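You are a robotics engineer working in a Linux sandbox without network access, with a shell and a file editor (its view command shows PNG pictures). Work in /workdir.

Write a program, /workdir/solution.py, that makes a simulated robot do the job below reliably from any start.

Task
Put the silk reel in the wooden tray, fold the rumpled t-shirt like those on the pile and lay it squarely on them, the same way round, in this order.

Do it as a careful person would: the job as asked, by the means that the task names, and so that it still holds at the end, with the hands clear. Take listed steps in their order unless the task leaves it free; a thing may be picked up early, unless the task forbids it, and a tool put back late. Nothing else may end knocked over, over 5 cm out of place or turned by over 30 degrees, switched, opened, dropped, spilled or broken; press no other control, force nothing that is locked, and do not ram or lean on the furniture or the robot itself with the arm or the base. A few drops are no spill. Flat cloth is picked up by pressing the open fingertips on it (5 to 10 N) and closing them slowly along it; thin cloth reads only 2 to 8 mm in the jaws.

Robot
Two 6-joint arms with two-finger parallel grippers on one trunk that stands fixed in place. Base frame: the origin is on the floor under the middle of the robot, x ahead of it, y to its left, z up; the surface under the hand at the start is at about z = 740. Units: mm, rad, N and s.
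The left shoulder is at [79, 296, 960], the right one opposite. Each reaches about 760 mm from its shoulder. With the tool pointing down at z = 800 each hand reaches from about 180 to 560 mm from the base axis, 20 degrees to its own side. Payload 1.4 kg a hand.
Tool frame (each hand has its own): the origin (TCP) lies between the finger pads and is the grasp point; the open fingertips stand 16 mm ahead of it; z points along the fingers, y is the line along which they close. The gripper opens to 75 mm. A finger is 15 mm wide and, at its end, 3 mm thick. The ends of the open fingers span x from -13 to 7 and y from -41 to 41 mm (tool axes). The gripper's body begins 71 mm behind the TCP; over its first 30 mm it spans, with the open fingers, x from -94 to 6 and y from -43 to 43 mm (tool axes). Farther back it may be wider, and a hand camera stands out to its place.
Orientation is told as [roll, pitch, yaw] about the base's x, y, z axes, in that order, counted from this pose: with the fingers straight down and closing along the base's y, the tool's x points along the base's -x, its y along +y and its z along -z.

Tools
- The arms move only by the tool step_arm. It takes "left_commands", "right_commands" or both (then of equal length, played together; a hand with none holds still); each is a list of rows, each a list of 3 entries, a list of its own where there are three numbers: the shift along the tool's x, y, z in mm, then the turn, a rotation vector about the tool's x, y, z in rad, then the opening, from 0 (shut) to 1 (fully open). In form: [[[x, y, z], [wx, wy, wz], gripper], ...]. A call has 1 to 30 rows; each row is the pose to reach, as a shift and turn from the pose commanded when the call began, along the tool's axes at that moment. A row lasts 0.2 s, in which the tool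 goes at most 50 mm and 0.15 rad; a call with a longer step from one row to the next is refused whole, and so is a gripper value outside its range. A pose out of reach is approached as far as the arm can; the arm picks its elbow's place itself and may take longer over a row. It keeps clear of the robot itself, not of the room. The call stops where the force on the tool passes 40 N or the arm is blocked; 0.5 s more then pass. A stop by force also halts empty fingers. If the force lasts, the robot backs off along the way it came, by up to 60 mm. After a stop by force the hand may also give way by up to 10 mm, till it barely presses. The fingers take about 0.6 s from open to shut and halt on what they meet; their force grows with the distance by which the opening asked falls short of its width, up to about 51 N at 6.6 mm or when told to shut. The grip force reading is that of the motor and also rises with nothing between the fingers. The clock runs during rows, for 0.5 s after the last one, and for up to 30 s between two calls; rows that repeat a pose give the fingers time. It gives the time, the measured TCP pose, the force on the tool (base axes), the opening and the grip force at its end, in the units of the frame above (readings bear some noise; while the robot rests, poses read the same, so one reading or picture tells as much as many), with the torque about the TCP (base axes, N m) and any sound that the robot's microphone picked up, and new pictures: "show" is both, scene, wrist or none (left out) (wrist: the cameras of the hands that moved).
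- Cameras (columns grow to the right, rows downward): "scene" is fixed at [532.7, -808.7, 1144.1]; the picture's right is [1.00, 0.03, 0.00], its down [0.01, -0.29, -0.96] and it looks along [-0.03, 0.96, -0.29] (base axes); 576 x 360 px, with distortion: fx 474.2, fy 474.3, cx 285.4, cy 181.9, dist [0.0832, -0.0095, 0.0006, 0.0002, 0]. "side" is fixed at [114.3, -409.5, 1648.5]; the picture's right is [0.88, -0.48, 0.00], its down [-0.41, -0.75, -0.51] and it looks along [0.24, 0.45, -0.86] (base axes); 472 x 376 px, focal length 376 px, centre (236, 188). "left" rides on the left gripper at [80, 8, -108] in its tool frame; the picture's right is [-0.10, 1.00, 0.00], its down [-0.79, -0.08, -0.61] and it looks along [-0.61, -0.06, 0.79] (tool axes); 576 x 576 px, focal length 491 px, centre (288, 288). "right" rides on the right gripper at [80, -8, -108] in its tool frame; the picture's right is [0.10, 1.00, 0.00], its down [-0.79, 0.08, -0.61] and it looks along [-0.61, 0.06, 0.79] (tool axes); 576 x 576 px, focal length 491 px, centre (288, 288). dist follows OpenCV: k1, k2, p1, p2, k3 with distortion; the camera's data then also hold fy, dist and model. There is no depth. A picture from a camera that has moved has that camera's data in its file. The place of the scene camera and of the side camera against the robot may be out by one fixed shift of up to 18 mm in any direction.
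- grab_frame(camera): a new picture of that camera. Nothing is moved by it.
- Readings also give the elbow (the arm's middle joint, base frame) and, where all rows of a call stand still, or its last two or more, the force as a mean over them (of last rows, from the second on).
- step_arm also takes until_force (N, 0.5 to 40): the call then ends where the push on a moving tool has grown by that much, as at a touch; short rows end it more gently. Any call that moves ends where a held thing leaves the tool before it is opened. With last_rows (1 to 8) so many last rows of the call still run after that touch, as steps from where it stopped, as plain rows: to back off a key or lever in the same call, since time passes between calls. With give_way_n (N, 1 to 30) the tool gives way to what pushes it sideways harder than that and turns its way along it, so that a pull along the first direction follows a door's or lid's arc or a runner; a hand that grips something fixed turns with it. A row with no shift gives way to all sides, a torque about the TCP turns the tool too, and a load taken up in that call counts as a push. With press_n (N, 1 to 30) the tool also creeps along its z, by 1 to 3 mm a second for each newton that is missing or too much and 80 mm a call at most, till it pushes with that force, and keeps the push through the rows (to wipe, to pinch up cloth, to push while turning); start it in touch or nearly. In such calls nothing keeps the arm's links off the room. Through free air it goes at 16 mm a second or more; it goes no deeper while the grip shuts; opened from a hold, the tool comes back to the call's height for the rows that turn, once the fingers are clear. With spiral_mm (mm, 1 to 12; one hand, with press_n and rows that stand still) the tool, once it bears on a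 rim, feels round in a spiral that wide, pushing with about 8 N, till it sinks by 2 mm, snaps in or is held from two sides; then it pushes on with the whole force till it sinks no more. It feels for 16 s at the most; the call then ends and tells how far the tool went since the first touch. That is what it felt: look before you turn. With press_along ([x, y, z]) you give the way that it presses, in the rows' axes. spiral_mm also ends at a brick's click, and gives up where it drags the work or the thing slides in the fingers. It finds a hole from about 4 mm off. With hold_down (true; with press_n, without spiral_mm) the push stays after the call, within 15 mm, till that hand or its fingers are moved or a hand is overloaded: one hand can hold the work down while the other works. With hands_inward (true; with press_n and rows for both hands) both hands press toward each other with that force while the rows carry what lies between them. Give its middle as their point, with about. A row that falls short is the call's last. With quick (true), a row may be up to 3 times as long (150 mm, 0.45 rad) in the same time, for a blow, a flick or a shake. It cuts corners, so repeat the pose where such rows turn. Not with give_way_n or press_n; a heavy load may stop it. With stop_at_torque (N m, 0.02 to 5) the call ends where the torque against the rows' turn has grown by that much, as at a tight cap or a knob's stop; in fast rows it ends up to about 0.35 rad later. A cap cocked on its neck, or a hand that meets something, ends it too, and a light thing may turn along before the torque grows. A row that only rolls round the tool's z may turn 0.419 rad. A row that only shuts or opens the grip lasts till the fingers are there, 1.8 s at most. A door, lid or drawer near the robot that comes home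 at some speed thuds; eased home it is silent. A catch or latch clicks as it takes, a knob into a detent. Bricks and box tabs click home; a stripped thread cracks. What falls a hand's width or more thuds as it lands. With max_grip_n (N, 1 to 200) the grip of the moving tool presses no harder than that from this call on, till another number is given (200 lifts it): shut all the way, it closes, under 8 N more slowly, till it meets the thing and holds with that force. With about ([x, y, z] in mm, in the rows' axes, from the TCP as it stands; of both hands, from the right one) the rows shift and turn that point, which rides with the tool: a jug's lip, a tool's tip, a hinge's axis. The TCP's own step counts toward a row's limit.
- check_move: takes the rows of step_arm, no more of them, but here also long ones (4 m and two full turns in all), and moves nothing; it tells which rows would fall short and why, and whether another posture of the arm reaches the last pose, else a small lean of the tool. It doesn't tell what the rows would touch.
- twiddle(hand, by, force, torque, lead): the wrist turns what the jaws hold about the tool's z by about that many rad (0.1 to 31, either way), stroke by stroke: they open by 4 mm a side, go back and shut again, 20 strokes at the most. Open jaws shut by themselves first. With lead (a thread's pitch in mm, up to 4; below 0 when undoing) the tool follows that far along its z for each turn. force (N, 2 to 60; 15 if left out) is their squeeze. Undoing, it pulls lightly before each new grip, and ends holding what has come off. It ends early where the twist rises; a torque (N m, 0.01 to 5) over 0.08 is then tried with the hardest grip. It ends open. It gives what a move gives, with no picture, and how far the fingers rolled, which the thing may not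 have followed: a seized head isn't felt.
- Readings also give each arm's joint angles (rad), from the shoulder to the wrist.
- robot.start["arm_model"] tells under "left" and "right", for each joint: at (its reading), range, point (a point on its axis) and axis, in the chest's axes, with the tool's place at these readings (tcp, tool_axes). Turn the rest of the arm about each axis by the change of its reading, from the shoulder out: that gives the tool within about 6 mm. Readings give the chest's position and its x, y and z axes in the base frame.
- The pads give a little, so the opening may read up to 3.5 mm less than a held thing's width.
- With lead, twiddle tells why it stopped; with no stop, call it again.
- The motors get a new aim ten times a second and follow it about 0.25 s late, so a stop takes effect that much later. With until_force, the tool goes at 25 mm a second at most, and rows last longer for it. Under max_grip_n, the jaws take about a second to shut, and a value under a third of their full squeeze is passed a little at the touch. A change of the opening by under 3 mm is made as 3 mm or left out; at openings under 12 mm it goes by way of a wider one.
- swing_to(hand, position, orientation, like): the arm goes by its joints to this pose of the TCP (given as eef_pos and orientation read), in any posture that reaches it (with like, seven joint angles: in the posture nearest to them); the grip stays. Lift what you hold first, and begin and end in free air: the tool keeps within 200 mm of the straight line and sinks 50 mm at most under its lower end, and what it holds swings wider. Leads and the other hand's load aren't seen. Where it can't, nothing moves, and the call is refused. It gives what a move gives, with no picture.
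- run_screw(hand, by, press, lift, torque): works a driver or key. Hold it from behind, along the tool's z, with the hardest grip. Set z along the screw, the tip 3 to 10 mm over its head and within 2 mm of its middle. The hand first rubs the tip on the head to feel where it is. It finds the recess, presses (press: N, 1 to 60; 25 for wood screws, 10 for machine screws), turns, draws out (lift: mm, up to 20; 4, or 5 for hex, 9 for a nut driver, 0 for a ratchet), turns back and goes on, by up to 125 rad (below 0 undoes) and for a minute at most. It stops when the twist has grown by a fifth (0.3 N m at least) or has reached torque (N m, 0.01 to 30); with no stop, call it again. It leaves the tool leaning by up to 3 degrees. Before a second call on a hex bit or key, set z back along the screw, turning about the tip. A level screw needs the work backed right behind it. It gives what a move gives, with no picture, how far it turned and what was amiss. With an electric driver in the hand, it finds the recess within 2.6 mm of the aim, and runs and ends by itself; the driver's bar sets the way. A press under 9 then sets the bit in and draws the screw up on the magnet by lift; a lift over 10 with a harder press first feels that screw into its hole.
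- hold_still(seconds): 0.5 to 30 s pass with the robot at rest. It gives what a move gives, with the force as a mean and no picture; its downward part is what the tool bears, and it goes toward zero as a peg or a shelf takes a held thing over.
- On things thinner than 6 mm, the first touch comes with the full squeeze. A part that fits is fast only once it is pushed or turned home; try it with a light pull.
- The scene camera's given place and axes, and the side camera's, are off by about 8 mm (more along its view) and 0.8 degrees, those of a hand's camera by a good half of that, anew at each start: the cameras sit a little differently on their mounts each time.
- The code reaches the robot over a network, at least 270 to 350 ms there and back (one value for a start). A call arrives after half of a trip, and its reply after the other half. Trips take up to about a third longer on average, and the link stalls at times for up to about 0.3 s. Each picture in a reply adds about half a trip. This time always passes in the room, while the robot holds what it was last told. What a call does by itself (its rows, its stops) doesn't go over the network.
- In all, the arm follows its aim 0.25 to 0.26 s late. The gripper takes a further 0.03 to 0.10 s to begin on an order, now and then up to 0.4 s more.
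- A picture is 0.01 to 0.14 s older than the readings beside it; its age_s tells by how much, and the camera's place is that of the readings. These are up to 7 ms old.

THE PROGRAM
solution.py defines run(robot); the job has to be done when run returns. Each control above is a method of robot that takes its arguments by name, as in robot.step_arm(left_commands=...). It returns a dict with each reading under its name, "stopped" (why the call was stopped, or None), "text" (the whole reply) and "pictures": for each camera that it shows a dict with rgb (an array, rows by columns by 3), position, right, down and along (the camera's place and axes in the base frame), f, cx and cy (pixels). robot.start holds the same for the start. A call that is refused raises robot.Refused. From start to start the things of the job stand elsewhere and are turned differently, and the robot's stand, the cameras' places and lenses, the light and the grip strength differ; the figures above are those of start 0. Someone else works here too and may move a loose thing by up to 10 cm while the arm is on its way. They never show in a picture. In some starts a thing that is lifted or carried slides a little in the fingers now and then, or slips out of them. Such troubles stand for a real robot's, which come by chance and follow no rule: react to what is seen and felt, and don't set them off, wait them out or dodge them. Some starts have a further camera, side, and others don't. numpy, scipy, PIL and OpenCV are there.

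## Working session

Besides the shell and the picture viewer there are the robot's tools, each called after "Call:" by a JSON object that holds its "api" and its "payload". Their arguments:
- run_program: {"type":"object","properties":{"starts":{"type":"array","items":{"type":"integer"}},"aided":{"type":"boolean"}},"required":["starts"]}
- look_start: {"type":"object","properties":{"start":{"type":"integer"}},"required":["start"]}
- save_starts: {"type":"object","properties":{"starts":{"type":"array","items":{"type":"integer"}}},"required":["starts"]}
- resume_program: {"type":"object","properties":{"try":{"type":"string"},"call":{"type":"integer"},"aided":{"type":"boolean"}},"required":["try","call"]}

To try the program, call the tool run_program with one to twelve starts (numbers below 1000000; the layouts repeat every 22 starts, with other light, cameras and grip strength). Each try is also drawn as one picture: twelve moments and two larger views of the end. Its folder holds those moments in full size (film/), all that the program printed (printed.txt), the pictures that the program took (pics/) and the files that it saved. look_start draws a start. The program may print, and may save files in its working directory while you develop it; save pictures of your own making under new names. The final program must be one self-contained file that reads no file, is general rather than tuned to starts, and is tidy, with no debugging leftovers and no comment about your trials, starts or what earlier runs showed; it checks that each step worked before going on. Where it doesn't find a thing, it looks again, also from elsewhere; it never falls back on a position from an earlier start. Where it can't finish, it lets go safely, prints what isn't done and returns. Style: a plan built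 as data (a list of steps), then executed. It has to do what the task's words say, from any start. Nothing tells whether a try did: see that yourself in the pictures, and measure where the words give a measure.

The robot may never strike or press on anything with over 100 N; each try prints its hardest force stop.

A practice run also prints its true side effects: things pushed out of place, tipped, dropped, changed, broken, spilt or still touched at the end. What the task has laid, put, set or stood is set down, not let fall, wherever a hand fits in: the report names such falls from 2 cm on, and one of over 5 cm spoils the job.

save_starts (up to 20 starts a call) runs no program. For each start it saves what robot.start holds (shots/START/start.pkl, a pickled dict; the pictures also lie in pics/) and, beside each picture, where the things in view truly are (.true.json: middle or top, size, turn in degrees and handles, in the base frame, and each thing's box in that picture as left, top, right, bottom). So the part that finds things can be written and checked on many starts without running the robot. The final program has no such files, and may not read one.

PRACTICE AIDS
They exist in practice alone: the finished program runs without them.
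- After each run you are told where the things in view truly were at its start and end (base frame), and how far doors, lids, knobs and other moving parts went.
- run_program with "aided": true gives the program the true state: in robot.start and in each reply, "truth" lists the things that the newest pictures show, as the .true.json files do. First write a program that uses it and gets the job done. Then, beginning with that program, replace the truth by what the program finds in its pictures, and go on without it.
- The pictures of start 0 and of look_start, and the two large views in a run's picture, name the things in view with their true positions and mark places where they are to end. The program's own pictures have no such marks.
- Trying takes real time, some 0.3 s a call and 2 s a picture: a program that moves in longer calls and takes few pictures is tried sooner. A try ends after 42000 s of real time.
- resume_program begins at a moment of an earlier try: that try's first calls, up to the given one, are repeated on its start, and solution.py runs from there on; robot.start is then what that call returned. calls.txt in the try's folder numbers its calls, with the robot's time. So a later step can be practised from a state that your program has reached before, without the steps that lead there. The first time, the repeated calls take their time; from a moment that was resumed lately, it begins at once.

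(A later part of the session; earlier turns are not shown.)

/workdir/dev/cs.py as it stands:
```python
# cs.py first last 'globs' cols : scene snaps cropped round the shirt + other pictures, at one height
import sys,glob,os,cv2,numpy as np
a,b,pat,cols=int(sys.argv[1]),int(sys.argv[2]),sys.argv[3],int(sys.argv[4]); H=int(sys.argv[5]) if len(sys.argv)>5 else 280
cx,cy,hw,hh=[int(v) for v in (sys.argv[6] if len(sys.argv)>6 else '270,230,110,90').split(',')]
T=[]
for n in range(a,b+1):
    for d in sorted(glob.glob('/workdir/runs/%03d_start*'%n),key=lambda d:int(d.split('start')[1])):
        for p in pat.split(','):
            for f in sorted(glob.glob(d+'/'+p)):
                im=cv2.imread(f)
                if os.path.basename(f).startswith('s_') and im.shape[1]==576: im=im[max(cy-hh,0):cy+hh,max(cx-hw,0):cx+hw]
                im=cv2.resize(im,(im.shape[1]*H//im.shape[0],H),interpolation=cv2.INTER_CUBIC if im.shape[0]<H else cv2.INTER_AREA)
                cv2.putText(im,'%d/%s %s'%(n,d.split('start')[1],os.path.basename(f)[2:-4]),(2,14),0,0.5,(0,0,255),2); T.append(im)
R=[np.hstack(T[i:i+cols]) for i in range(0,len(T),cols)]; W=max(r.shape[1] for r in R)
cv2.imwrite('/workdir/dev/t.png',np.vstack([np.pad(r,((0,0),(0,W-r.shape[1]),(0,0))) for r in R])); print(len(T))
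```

Call:
{"api": "run_program", "payload": {"starts": [65,66,68,84,44,55,57,61,45,46,47,185], "aided": true}}

```text
start 65: the program ran to its end; ended at 545 s after 303 calls; force stops 0; side effects: none; picture: runs/085_start65/film.png
truly, at the start (base frame, mm): silk reel middle [589.0, -356.0, 761.0], turned 42.0 degrees; wooden tray top [424.0, 320.0, 744.0], turned -117.0 degrees; rumpled t-shirt middle [491.0, -80.0, 748.0], its own corners (two of the hem, then the upper outer ends) [[390.0, 54.0, 742.0], [310.0, -188.0, 742.0], [581.0, -306.0, 743.0], [508.0, 126.0, 741.0]], the middle of its top edge [665.0, -54.0, 742.0], 67% lying open; folded yellow t-shirt middle [388.0, -467.0, 771.0], turned -89.0 degrees; folded yellow t-shirt middle [399.0, -474.0, 750.0], turned -91.0 degrees; wooden tray middle [424.0, 320.0, 750.0], turned -117.0 degrees
truly, at the end (base frame, mm): silk reel middle [427.0, 319.0, 766.0], turned 106.0 degrees; wooden tray top [424.0, 320.0, 744.0], turned -117.0 degrees; rumpled t-shirt middle [365.0, -453.0, 797.0], its own corners (two of the hem, then the upper outer ends) [[443.0, -405.0, 787.0], [442.0, -471.0, 791.0], [392.0, -417.0, 814.0], [403.0, -456.0, 788.0]], the middle of its top edge [465.0, -429.0, 783.0], 26% lying open; folded yellow t-shirt middle [388.0, -467.0, 771.0], turned -89.0 degrees; wooden tray middle [424.0, 320.0, 750.0], turned -117.0 degrees; folded yellow t-shirt middle [399.0, -474.0, 750.0], turned -91.0 degrees

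start 66: the program ran to its end; ended at 328 s after 182 calls; force stops 0; side effects: none; picture: runs/085_start66/film.png
truly, at the start (base frame, mm): silk reel middle [666.0, -145.0, 761.0], turned -50.0 degrees; wooden tray top [285.0, 405.0, 744.0], turned -107.0 degrees; rumpled t-shirt middle [372.0, 119.0, 748.0], its own corners (two of the hem, then the upper outer ends) [[300.0, 270.0, 742.0], [173.0, 49.0, 742.0], [415.0, -121.0, 743.0], [429.0, 317.0, 741.0]], the middle of its top edge [547.0, 110.0, 742.0], 67% lying open; folded yellow t-shirt middle [338.0, -267.0, 771.0], turned -89.0 degrees; folded yellow t-shirt middle [349.0, -274.0, 750.0], turned -91.0 degrees; neck disc middle [319.0, -555.0, 744.0], turned -90.0 degrees; wooden tray middle [285.0, 405.0, 750.0], turned -107.0 degrees
truly, at the end (base frame, mm): silk reel middle [284.0, 408.0, 766.0], turned 59.0 degrees; wooden tray top [285.0, 405.0, 744.0], turned -107.0 degrees; rumpled t-shirt middle [321.0, -270.0, 799.0], its own corners (two of the hem, then the upper outer ends) [[416.0, -231.0, 793.0], [384.0, -309.0, 787.0], [381.0, -241.0, 798.0], [274.0, -213.0, 790.0]], the middle of its top edge [427.0, -258.0, 783.0], 26% lying open; wooden tray middle [285.0, 405.0, 750.0], turned -107.0 degrees; folded yellow t-shirt middle [338.0, -267.0, 771.0], turned -89.0 degrees; folded yellow t-shirt middle [349.0, -274.0, 750.0], turned -91.0 degrees

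start 68: the program ran to its end; ended at 346 s after 185 calls; force stops 0; side effects: none; picture: runs/085_start68/film.png
truly, at the start (base frame, mm): silk reel middle [514.0, -280.0, 761.0], turned -87.0 degrees; wooden tray top [375.0, 512.0, 744.0], turned -126.0 degrees; rumpled t-shirt middle [383.0, 158.0, 748.0], its own corners (two of the hem, then the upper outer ends) [[304.0, 306.0, 742.0], [188.0, 79.0, 742.0], [438.0, -79.0, 743.0], [431.0, 359.0, 741.0]], the middle of its top edge [559.0, 158.0, 742.0], 67% lying open; folded yellow t-shirt middle [338.0, -267.0, 771.0], turned -89.0 degrees; folded yellow t-shirt middle [349.0, -274.0, 750.0], turned -91.0 degrees; neck disc middle [319.0, -555.0, 744.0], turned -90.0 degrees; shoulder piece middle [222.0, -555.0, 753.0], turned -77.0 degrees; wooden tray middle [375.0, 512.0, 750.0], turned -126.0 degrees
truly, at the end (base frame, mm): silk reel middle [381.0, 519.0, 766.0], turned -1.0 degrees; wooden tray top [375.0, 512.0, 744.0], turned -126.0 degrees; rumpled t-shirt middle [328.0, -274.0, 797.0], its own corners (two of the hem, then the upper outer ends) [[415.0, -244.0, 791.0], [362.0, -304.0, 788.0], [380.0, -236.0, 797.0], [360.0, -291.0, 788.0]], the middle of its top edge [437.0, -261.0, 783.0], 26% lying open; folded yellow t-shirt middle [338.0, -267.0, 771.0], turned -89.0 degrees; wooden tray middle [375.0, 512.0, 750.0], turned -126.0 degrees; folded yellow t-shirt middle [349.0, -274.0, 750.0], turned -91.0 degrees; shoulder piece middle [222.0, -555.0, 753.0], turned -77.0 degrees; neck disc middle [319.0, -555.0, 744.0], turned -90.0 degrees

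start 84: the program ran to its end; ended at 405 s after 208 calls; force stops 0; side effects: none; picture: runs/085_start84/film.png
truly, at the start (base frame, mm): silk reel middle [581.0, -379.0, 761.0], turned -113.0 degrees; wooden tray top [355.0, 319.0, 744.0], turned -92.0 degrees; rumpled t-shirt middle [453.0, -29.0, 748.0], its own corners (two of the hem, then the upper outer ends) [[366.0, 115.0, 742.0], [262.0, -118.0, 742.0], [520.0, -263.0, 743.0], [490.0, 174.0, 741.0]], the middle of its top edge [628.0, -20.0, 742.0], 67% lying open; folded yellow t-shirt middle [388.0, -417.0, 771.0], turned -89.0 degrees; folded yellow t-shirt middle [399.0, -424.0, 750.0], turned -91.0 degrees; wooden tray middle [355.0, 319.0, 750.0], turned -92.0 degrees; shoulder piece middle [272.0, -705.0, 753.0], turned -77.0 degrees; neck disc middle [369.0, -705.0, 744.0], turned -90.0 degrees
truly, at the end (base frame, mm): silk reel middle [350.0, 323.0, 766.0], turned -31.0 degrees; wooden tray top [355.0, 319.0, 744.0], turned -92.0 degrees; rumpled t-shirt middle [370.0, -421.0, 799.0], its own corners (two of the hem, then the upper outer ends) [[461.0, -397.0, 791.0], [441.0, -463.0, 788.0], [384.0, -399.0, 802.0], [412.0, -430.0, 792.0]], the middle of its top edge [469.0, -409.0, 799.0], 26% lying open; wooden tray middle [355.0, 319.0, 750.0], turned -92.0 degrees; folded yellow t-shirt middle [388.0, -416.0, 771.0], turned -89.0 degrees; folded yellow t-shirt middle [399.0, -424.0, 750.0], turned -91.0 degrees

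start 44: the program ran to its end; ended at 379 s after 192 calls; force stops 0; side effects: none; picture: runs/085_start44/film.png
truly, at the start (base frame, mm): silk reel middle [666.0, -145.0, 761.0], turned -50.0 degrees; wooden tray top [285.0, 405.0, 744.0], turned -107.0 degrees; rumpled t-shirt middle [372.0, 119.0, 748.0], its own corners (two of the hem, then the upper outer ends) [[300.0, 270.0, 742.0], [173.0, 49.0, 742.0], [415.0, -121.0, 743.0], [429.0, 317.0, 741.0]], the middle of its top edge [547.0, 110.0, 742.0], 67% lying open; folded yellow t-shirt middle [338.0, -267.0, 771.0], turned -89.0 degrees; wooden tray middle [285.0, 405.0, 750.0], turned -107.0 degrees; folded yellow t-shirt middle [349.0, -274.0, 750.0], turned -91.0 degrees; neck disc middle [319.0, -555.0, 744.0], turned -90.0 degrees
truly, at the end (base frame, mm): silk reel middle [286.0, 408.0, 766.0], turned 52.0 degrees; wooden tray top [285.0, 405.0, 744.0], turned -107.0 degrees; rumpled t-shirt middle [325.0, -276.0, 797.0], its own corners (two of the hem, then the upper outer ends) [[419.0, -268.0, 792.0], [391.0, -312.0, 791.0], [358.0, -236.0, 798.0], [368.0, -290.0, 798.0]], the middle of its top edge [429.0, -277.0, 788.0], 26% lying open; wooden tray middle [285.0, 405.0, 750.0], turned -107.0 degrees; folded yellow t-shirt middle [338.0, -267.0, 771.0], turned -89.0 degrees; folded yellow t-shirt middle [349.0, -274.0, 750.0], turned -91.0 degrees

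start 55: the program ran to its end; ended at 313 s after 159 calls; force stops 0; side effects: none; picture: runs/085_start55/film.png
truly, at the start (base frame, mm): silk reel middle [650.0, 27.0, 761.0], turned -135.0 degrees; wooden tray top [365.0, 481.0, 744.0], turned -117.0 degrees; rumpled t-shirt middle [396.0, 198.0, 748.0], its own corners (two of the hem, then the upper outer ends) [[297.0, 333.0, 742.0], [215.0, 91.0, 742.0], [484.0, -29.0, 743.0], [415.0, 403.0, 742.0]], the middle of its top edge [570.0, 223.0, 742.0], 67% lying open; folded yellow t-shirt middle [338.0, -217.0, 771.0], turned -89.0 degrees; wooden tray middle [365.0, 481.0, 750.0], turned -117.0 degrees; folded yellow t-shirt middle [349.0, -224.0, 750.0], turned -91.0 degrees; neck disc middle [319.0, -505.0, 744.0], turned -90.0 degrees; shoulder piece middle [222.0, -505.0, 753.0], turned -77.0 degrees; form slice middle [318.0, -622.0, 753.0], turned -95.0 degrees; bun foot middle [221.0, -622.0, 754.0], turned -78.0 degrees; form slice middle [418.0, -622.0, 753.0], turned -97.0 degrees; form slice middle [315.0, -744.0, 753.0], turned -100.0 degrees
truly, at the end (base frame, mm): silk reel middle [372.0, 488.0, 766.0], turned -80.0 degrees; wooden tray top [365.0, 481.0, 744.0], turned -117.0 degrees; rumpled t-shirt middle [333.0, -221.0, 799.0], its own corners (two of the hem, then the upper outer ends) [[417.0, -209.0, 795.0], [371.0, -245.0, 794.0], [379.0, -199.0, 801.0], [353.0, -245.0, 790.0]], the middle of its top edge [438.0, -215.0, 790.0], 25% lying open; folded yellow t-shirt middle [338.0, -217.0, 771.0], turned -89.0 degrees; wooden tray middle [365.0, 481.0, 750.0], turned -117.0 degrees; folded yellow t-shirt middle [349.0, -224.0, 750.0], turned -91.0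 degrees; shoulder piece middle [222.0, -505.0, 753.0], turned -77.0 degrees; neck disc middle [319.0, -505.0, 744.0], turned -90.0 degrees; bun foot middle [221.0, -622.0, 754.0], turned -78.0 degrees

start 57: the program ran to its end; ended at 301 s after 165 calls; force stops 0; side effects: none; picture: runs/085_start57/film.png
truly, at the start (base frame, mm): silk reel middle [580.0, -335.0, 761.0], turned -115.0 degrees; wooden tray top [361.0, 220.0, 744.0], turned -62.0 degrees; rumpled t-shirt middle [443.0, -45.0, 748.0], its own corners (two of the hem, then the upper outer ends) [[372.0, 107.0, 742.0], [244.0, -115.0, 742.0], [485.0, -285.0, 743.0], [501.0, 153.0, 741.0]], the middle of its top edge [618.0, -55.0, 742.0], 68% lying open; wooden tray middle [361.0, 220.0, 750.0], turned -62.0 degrees; folded yellow t-shirt middle [388.0, -467.0, 771.0], turned -89.0 degrees; folded yellow t-shirt middle [399.0, -474.0, 750.0], turned -91.0 degrees
truly, at the end (base frame, mm): silk reel middle [361.0, 228.0, 766.0], turned -49.0 degrees; wooden tray top [361.0, 220.0, 744.0], turned -62.0 degrees; rumpled t-shirt middle [370.0, -469.0, 797.0], its own corners (two of the hem, then the upper outer ends) [[454.0, -439.0, 790.0], [448.0, -500.0, 787.0], [405.0, -433.0, 808.0], [408.0, -483.0, 788.0]], the middle of its top edge [479.0, -458.0, 783.0], 27% lying open; folded yellow t-shirt middle [388.0, -467.0, 771.0], turned -89.0 degrees; wooden tray middle [361.0, 220.0, 750.0], turned -62.0 degrees; folded yellow t-shirt middle [399.0, -474.0, 750.0], turned -91.0 degrees

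start 61: the program ran to its end; ended at 353 s after 195 calls; force stops 0; side effects: none; picture: runs/085_start61/film.png
truly, at the start (base frame, mm): silk reel middle [583.0, -304.0, 761.0], turned -170.0 degrees; wooden tray top [341.0, 375.0, 744.0], turned -100.0 degrees; rumpled t-shirt middle [459.0, 52.0, 748.0], its own corners (two of the hem, then the upper outer ends) [[404.0, 210.0, 742.0], [254.0, 4.0, 742.0], [476.0, -191.0, 743.0], [538.0, 243.0, 741.0]], the middle of its top edge [632.0, 24.0, 742.0], 67% lying open; folded yellow t-shirt middle [388.0, -367.0, 771.0], turned -89.0 degrees; folded yellow t-shirt middle [399.0, -374.0, 750.0], turned -91.0 degrees; shoulder piece middle [272.0, -655.0, 753.0], turned -77.0 degrees; neck disc middle [369.0, -655.0, 744.0], turned -90.0 degrees; wooden tray middle [341.0, 375.0, 750.0], turned -100.0 degrees
truly, at the end (base frame, mm): silk reel middle [349.0, 375.0, 766.0], turned -86.0 degrees; wooden tray top [341.0, 375.0, 744.0], turned -100.0 degrees; rumpled t-shirt middle [372.0, -374.0, 798.0], its own corners (two of the hem, then the upper outer ends) [[441.0, -369.0, 790.0], [439.0, -409.0, 788.0], [412.0, -331.0, 808.0], [396.0, -353.0, 791.0]], the middle of its top edge [481.0, -357.0, 784.0], 27% lying open; wooden tray middle [341.0, 375.0, 750.0], turned -100.0 degrees; folded yellow t-shirt middle [388.0, -367.0, 771.0], turned -89.0 degrees; folded yellow t-shirt middle [399.0, -374.0, 750.0], turned -91.0 degrees; shoulder piece middle [272.0, -655.0, 753.0], turned -77.0 degrees

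start 45: the program ran to its end; ended at 332 s after 160 calls; force stops 0; side effects: none; picture: runs/085_start45/film.png
truly, at the start (base frame, mm): silk reel middle [574.0, -149.0, 761.0], turned 67.0 degrees; wooden tray top [288.0, 479.0, 744.0], turned -112.0 degrees; rumpled t-shirt middle [382.0, 200.0, 748.0], its own corners (two of the hem, then the upper outer ends) [[281.0, 334.0, 742.0], [202.0, 91.0, 742.0], [473.0, -26.0, 743.0], [398.0, 406.0, 741.0]], the middle of its top edge [555.0, 227.0, 742.0], 67% lying open; folded yellow t-shirt middle [338.0, -217.0, 771.0], turned -89.0 degrees; neck disc middle [319.0, -505.0, 744.0], turned -90.0 degrees; wooden tray middle [288.0, 479.0, 750.0], turned -112.0 degrees; folded yellow t-shirt middle [349.0, -224.0, 750.0], turned -91.0 degrees; form slice middle [418.0, -622.0, 753.0], turned -97.0 degrees
truly, at the end (base frame, mm): silk reel middle [282.0, 480.0, 766.0], turned -176.0 degrees; wooden tray top [290.0, 482.0, 744.0], turned -112.0 degrees; rumpled t-shirt middle [322.0, -219.0, 796.0], its own corners (two of the hem, then the upper outer ends) [[415.0, -174.0, 796.0], [347.0, -253.0, 787.0], [369.0, -188.0, 799.0], [354.0, -230.0, 787.0]], the middle of its top edge [437.0, -209.0, 783.0], 28% lying open; folded yellow t-shirt middle [338.0, -217.0, 771.0], turned -89.0 degrees; wooden tray middle [290.0, 482.0, 750.0], turned -112.0 degrees; folded yellow t-shirt middle [349.0, -224.0, 750.0], turned -91.0 degrees

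start 46: the program ran to its end; ended at 425 s after 242 calls; force stops 0; side effects: none; picture: runs/085_start46/film.png
truly, at the start (base frame, mm): silk reel middle [514.0, -280.0, 761.0], turned -87.0 degrees; wooden tray top [375.0, 512.0, 744.0], turned -126.0 degrees; rumpled t-shirt middle [383.0, 158.0, 748.0], its own corners (two of the hem, then the upper outer ends) [[304.0, 306.0, 742.0], [188.0, 79.0, 742.0], [438.0, -79.0, 743.0], [431.0, 359.0, 741.0]], the middle of its top edge [559.0, 158.0, 742.0], 67% lying open; folded yellow t-shirt middle [338.0, -267.0, 771.0], turned -89.0 degrees; folded yellow t-shirt middle [349.0, -274.0, 750.0], turned -91.0 degrees; neck disc middle [319.0, -555.0, 744.0], turned -90.0 degrees; wooden tray middle [375.0, 512.0, 750.0], turned -126.0 degrees
truly, at the end (base frame, mm): silk reel middle [380.0, 515.0, 766.0], turned 7.0 degrees; wooden tray top [375.0, 512.0, 744.0], turned -126.0 degrees; rumpled t-shirt middle [328.0, -273.0, 798.0], its own corners (two of the hem, then the upper outer ends) [[419.0, -249.0, 798.0], [363.0, -304.0, 787.0], [376.0, -235.0, 802.0], [350.0, -282.0, 787.0]], the middle of its top edge [431.0, -278.0, 793.0], 24% lying open; folded yellow t-shirt middle [338.0, -267.0, 771.0], turned -89.0 degrees; wooden tray middle [375.0, 512.0, 750.0], turned -126.0 degrees; folded yellow t-shirt middle [349.0, -274.0, 750.0], turned -91.0 degrees

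start 47: the program ran to its end; ended at 383 s after 211 calls; force stops 1, the hardest at 40 N; side effects: none; picture: runs/085_start47/film.png
truly, at the start (base frame, mm): silk reel middle [546.0, -187.0, 761.0], turned -90.0 degrees; wooden tray top [260.0, 352.0, 744.0], turned -127.0 degrees; rumpled t-shirt middle [408.0, 34.0, 748.0], its own corners (two of the hem, then the upper outer ends) [[295.0, 159.0, 742.0], [238.0, -90.0, 742.0], [519.0, -182.0, 743.0], [405.0, 241.0, 741.0]], the middle of its top edge [578.0, 77.0, 742.0], 67% lying open; folded yellow t-shirt middle [338.0, -367.0, 771.0], turned -89.0 degrees; folded yellow t-shirt middle [349.0, -374.0, 750.0], turned -91.0 degrees; wooden tray middle [260.0, 352.0, 750.0], turned -127.0 degrees
truly, at the end (base frame, mm): silk reel middle [255.0, 351.0, 766.0], turned 88.0 degrees; wooden tray top [260.0, 352.0, 744.0], turned -127.0 degrees; rumpled t-shirt middle [326.0, -371.0, 794.0], its own corners (two of the hem, then the upper outer ends) [[413.0, -317.0, 792.0], [390.0, -416.0, 790.0], [375.0, -331.0, 802.0], [358.0, -379.0, 786.0]], the middle of its top edge [435.0, -351.0, 783.0], 30% lying open; wooden tray middle [260.0, 352.0, 750.0], turned -127.0 degrees; folded yellow t-shirt middle [338.0, -367.0, 771.0], turned -89.0 degrees; folded yellow t-shirt middle [349.0, -374.0, 750.0], turned -91.0 degrees

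start 185: the program ran to its end; ended at 317 s after 162 calls; force stops 0; side effects: none; picture: runs/085_start185/film.png
truly, at the start (base frame, mm): silk reel middle [542.0, -431.0, 761.0], turned -139.0 degrees; wooden tray top [340.0, 280.0, 744.0], turned -100.0 degrees; rumpled t-shirt middle [365.0, -30.0, 748.0], its own corners (two of the hem, then the upper outer ends) [[290.0, 121.0, 742.0], [167.0, -103.0, 742.0], [412.0, -268.0, 743.0], [418.0, 170.0, 741.0]], the middle of its top edge [540.0, -35.0, 742.0], 67% lying open; folded yellow t-shirt middle [338.0, -417.0, 771.0], turned -89.0 degrees; folded yellow t-shirt middle [349.0, -424.0, 750.0], turned -91.0 degrees; wooden tray middle [340.0, 280.0, 750.0], turned -100.0 degrees
truly, at the end (base frame, mm): silk reel middle [339.0, 294.0, 766.0], turned -56.0 degrees; wooden tray top [340.0, 280.0, 744.0], turned -100.0 degrees; rumpled t-shirt middle [325.0, -420.0, 795.0], its own corners (two of the hem, then the upper outer ends) [[415.0, -393.0, 792.0], [388.0, -462.0, 787.0], [354.0, -389.0, 800.0], [362.0, -424.0, 786.0]], the middle of its top edge [436.0, -411.0, 784.0], 27% lying open; wooden tray middle [340.0, 280.0, 750.0], turned -100.0 degrees; folded yellow t-shirt middle [338.0, -417.0, 771.0], turned -89.0 degrees; folded yellow t-shirt middle [349.0, -424.0, 750.0], turned -91.0 degrees; shoulder piece middle [222.0, -705.0, 753.0], turned -77.0 degrees
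```

```bash
cd /workdir/dev; for s in 44 45 46 47 55 57 61 65 66 68 84 185; do echo == $s $(head -1 ../runs/085_start$s/log.txt | cut -c1-30); awk '!/^D t/ && !d && /SAYS|stopped in/ {print "  (early)", $0} /^D t/ {d=1} d' ../runs/085_start$s/log.txt | grep -E 'SAYS|FAILED|pinch|overh|stopped in| end ' | awk '!s[$0]++' | cut -c1-160; done; python3 cs.py 85 85 'o_999*' 4 400
```

```text
== 44 D.update(inset=32, opening=70,
160 step_arm real 191 t 324.7 w 22.0 20.2 stopped in row 6 (right hand): the held thing left the tool; the commanded pose is now the measured one {'stopped in r
  pinch l-2 r+0 l off[18,-8,3] ang[58,-16,-4] w8.3 r off[-8,14,4] ang[48,27,2] w10.8
  overhang [3,12]
  end sides [190,179,185,189] top 93 TRUE [[81,-1],[53,-45],[20,31],[30,-23],[91,-10]] box [[80,89],[-99,81],[-106,-104],[83,-101]] pile [0,0]
== 45 D.update(length=152, end=20, a
  pinch l-0 r+4 l off[14,-7,1] ang[56,-5,-3] w7.1 r off[-7,12,4] ang[51,35,2] w7.1
  overhang [7,14]
  end sides [188,196,187,193] top 87 TRUE [[77,43],[9,-36],[31,29],[16,-13],[99,8]] box [[91,95],[-105,91],[-114,-96],[79,-93]] pile [0,0]
== 46 D.update(length=152, end=20, a
161 step_arm real 90 t 289.6 w 14.0 13.2 stopped in row 6 (left hand): the held thing left the tool; the commanded pose is now the measured one {'stopped in row
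  pinch l-0 r-2 l off[15,-9,1] ang[60,-17,-4] w4.8 r off[-9,12,2] ang[59,29,3] w8.4
  SAYS Could not lay it on the pile: the edge of the shirt is not where it was.
  pinch l-0 r-4 l off[16,-4,-1] ang[69,-19,-4] w6.8 r off[-11,8,2] ang[63,38,3] w8.8
  pinch l-22 l off[16,-4,-2] ang[69,-20,-4] w8.8
  overhang [1,12]
  end sides [169,175,187,190] top 92 TRUE [[81,18],[25,-37],[38,32],[12,-15],[93,-11]] box [[87,87],[-88,86],[-102,-100],[87,-82]] pile [0,0]
== 47 D.update(length=152, end=20, a
  (early) 59 step_arm real 2 t 89.8 w 30.9 75.0 stopped in row 3 (left hand): the force on the tool passed its limit at 40 N (the readings are from after the st
  (early)   SAYS Could not put the silk reel in the tray: stopped in row 3 (left hand): the force on the tool passed its limit at 40 N (the readings are from af
  pinch l-2 r+6 l off[19,-9,3] ang[57,-8,-5] w8.4 r off[-8,10,6] ang[57,35,3] w9.1
  overhang [5,15]
  end sides [192,190,199,208] top 83 TRUE [[75,50],[52,-49],[37,36],[20,-12],[97,16]] box [[87,101],[-103,95],[-107,-104],[101,-90]] pile [0,0]
== 55 D.update(inset=32, opening=70,
  pinch l-2 r-4 l off[19,-8,2] ang[65,-18,-5] w8.9 r off[-13,11,3] ang[60,39,3] w9.2
  overhang [-6,15]
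  end sides [156,192,187,181] top 94 TRUE [[79,8],[33,-28],[41,18],[15,-28],[100,2]] box [[103,84],[-89,87],[-96,-100],[83,-71]] pile [0,0]
== 57 D.update(inset=32, opening=70,
134 step_arm real 96 t 250.3 w 12.2 14.6 stopped in row 7 (right hand): the held thing left the tool; the commanded pose is now the measured one {'stopped in ro
  pinch l-2 r-2 l off[13,-9,0] ang[57,-20,-4] w8.0 r off[-10,17,-1] ang[33,23,3] w9.6
  overhang [6,11]
  end sides [195,176,195,187] top 93 TRUE [[66,28],[60,-33],[17,34],[20,-16],[91,9]] box [[70,103],[-106,90],[-104,-105],[83,-92]] pile [0,0]
== 61 D.update(inset=32, opening=70,
  pinch l-4 r-0 l off[20,-9,3] ang[62,-19,-5] w7.8 r off[-16,15,1] ang[59,28,4] w9.1
  overhang [8,16]
  end sides [186,181,188,201] top 92 TRUE [[53,-2],[51,-42],[24,36],[8,14],[93,10]] box [[73,97],[-107,81],[-109,-107],[91,-88]] pile [0,0]
== 65
152 step_arm real 74 t 297.4 w 13.3 12.0 stopped in row 6 (right hand): the held thing left the tool; the commanded pose is now the measured one {'stopped in ro
  pinch l+6 r-2 l off[15,-11,2] ang[55,-17,-4] w5.9 r off[-5,14,4] ang[41,21,2] w8.5
  pinch l-12 l off[18,-9,3] ang[59,-20,-5] w8.3
  overhang [9,33]
  SAYS Did not manage to lay it on the pile.
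  SAYS Could not lay it on the pile: the shirt is not to be seen.
  end sides [189,172,184,200] top 89 TRUE [[55,62],[54,-4],[4,50],[15,11],[77,38]] box [[55,125],[-114,95],[-113,-89],[85,-62]] pile [0,0]
  FAILED
== 66
  pinch l-4 r+2 l off[17,-7,0] ang[59,-11,-4] w8.4 r off[-11,7,0] ang[57,34,2] w8.2
  overhang [-1,14]
  end sides [186,182,192,170] top 107 TRUE [[78,36],[46,-42],[43,26],[-64,54],[89,9]] box [[77,84],[-105,85],[-92,-107],[78,-102]] pile [0,0]
== 68
  pinch l-4 r-2 l off[17,-8,4] ang[62,-18,-5] w8.4 r off[-11,9,1] ang[56,27,3] w7.8
  overhang [0,11]
  end sides [177,192,184,194] top 91 TRUE [[77,23],[24,-37],[42,31],[22,-24],[99,6]] box [[91,95],[-100,81],[-101,-103],[92,-82]] pile [0,0]
== 84
  pinch l-4 r-4 l off[12,-6,0] ang[64,-20,-3] w6.2 r off[-11,8,3] ang[56,31,3] w7.0
  SAYS Could not lay it on the pile: the edge of the shirt is not where it was.
  pinch l-2 r-4 l off[12,-2,-1] ang[77,-21,-3] w6.7 r off[-13,7,3] ang[66,39,4] w8.1
  overhang [2,11]
  end sides [182,169,195,191] top 101 TRUE [[73,20],[53,-46],[-4,18],[24,-13],[81,8]] box [[70,101],[-99,92],[-103,-103],[87,-80]] pile [0,1]
== 185 D.update(length=152, end=20, a
  pinch l-0 r+2 l off[14,-11,3] ang[47,-9,-4] w7.8 r off[-9,10,2] ang[47,24,2] w7.8
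  overhang [4,15]
  end sides [187,181,187,205] top 84 TRUE [[77,24],[50,-45],[16,28],[24,-7],[98,6]] box [[85,94],[-96,89],[-112,-97],[93,-93]] pile [0,0]
12
```

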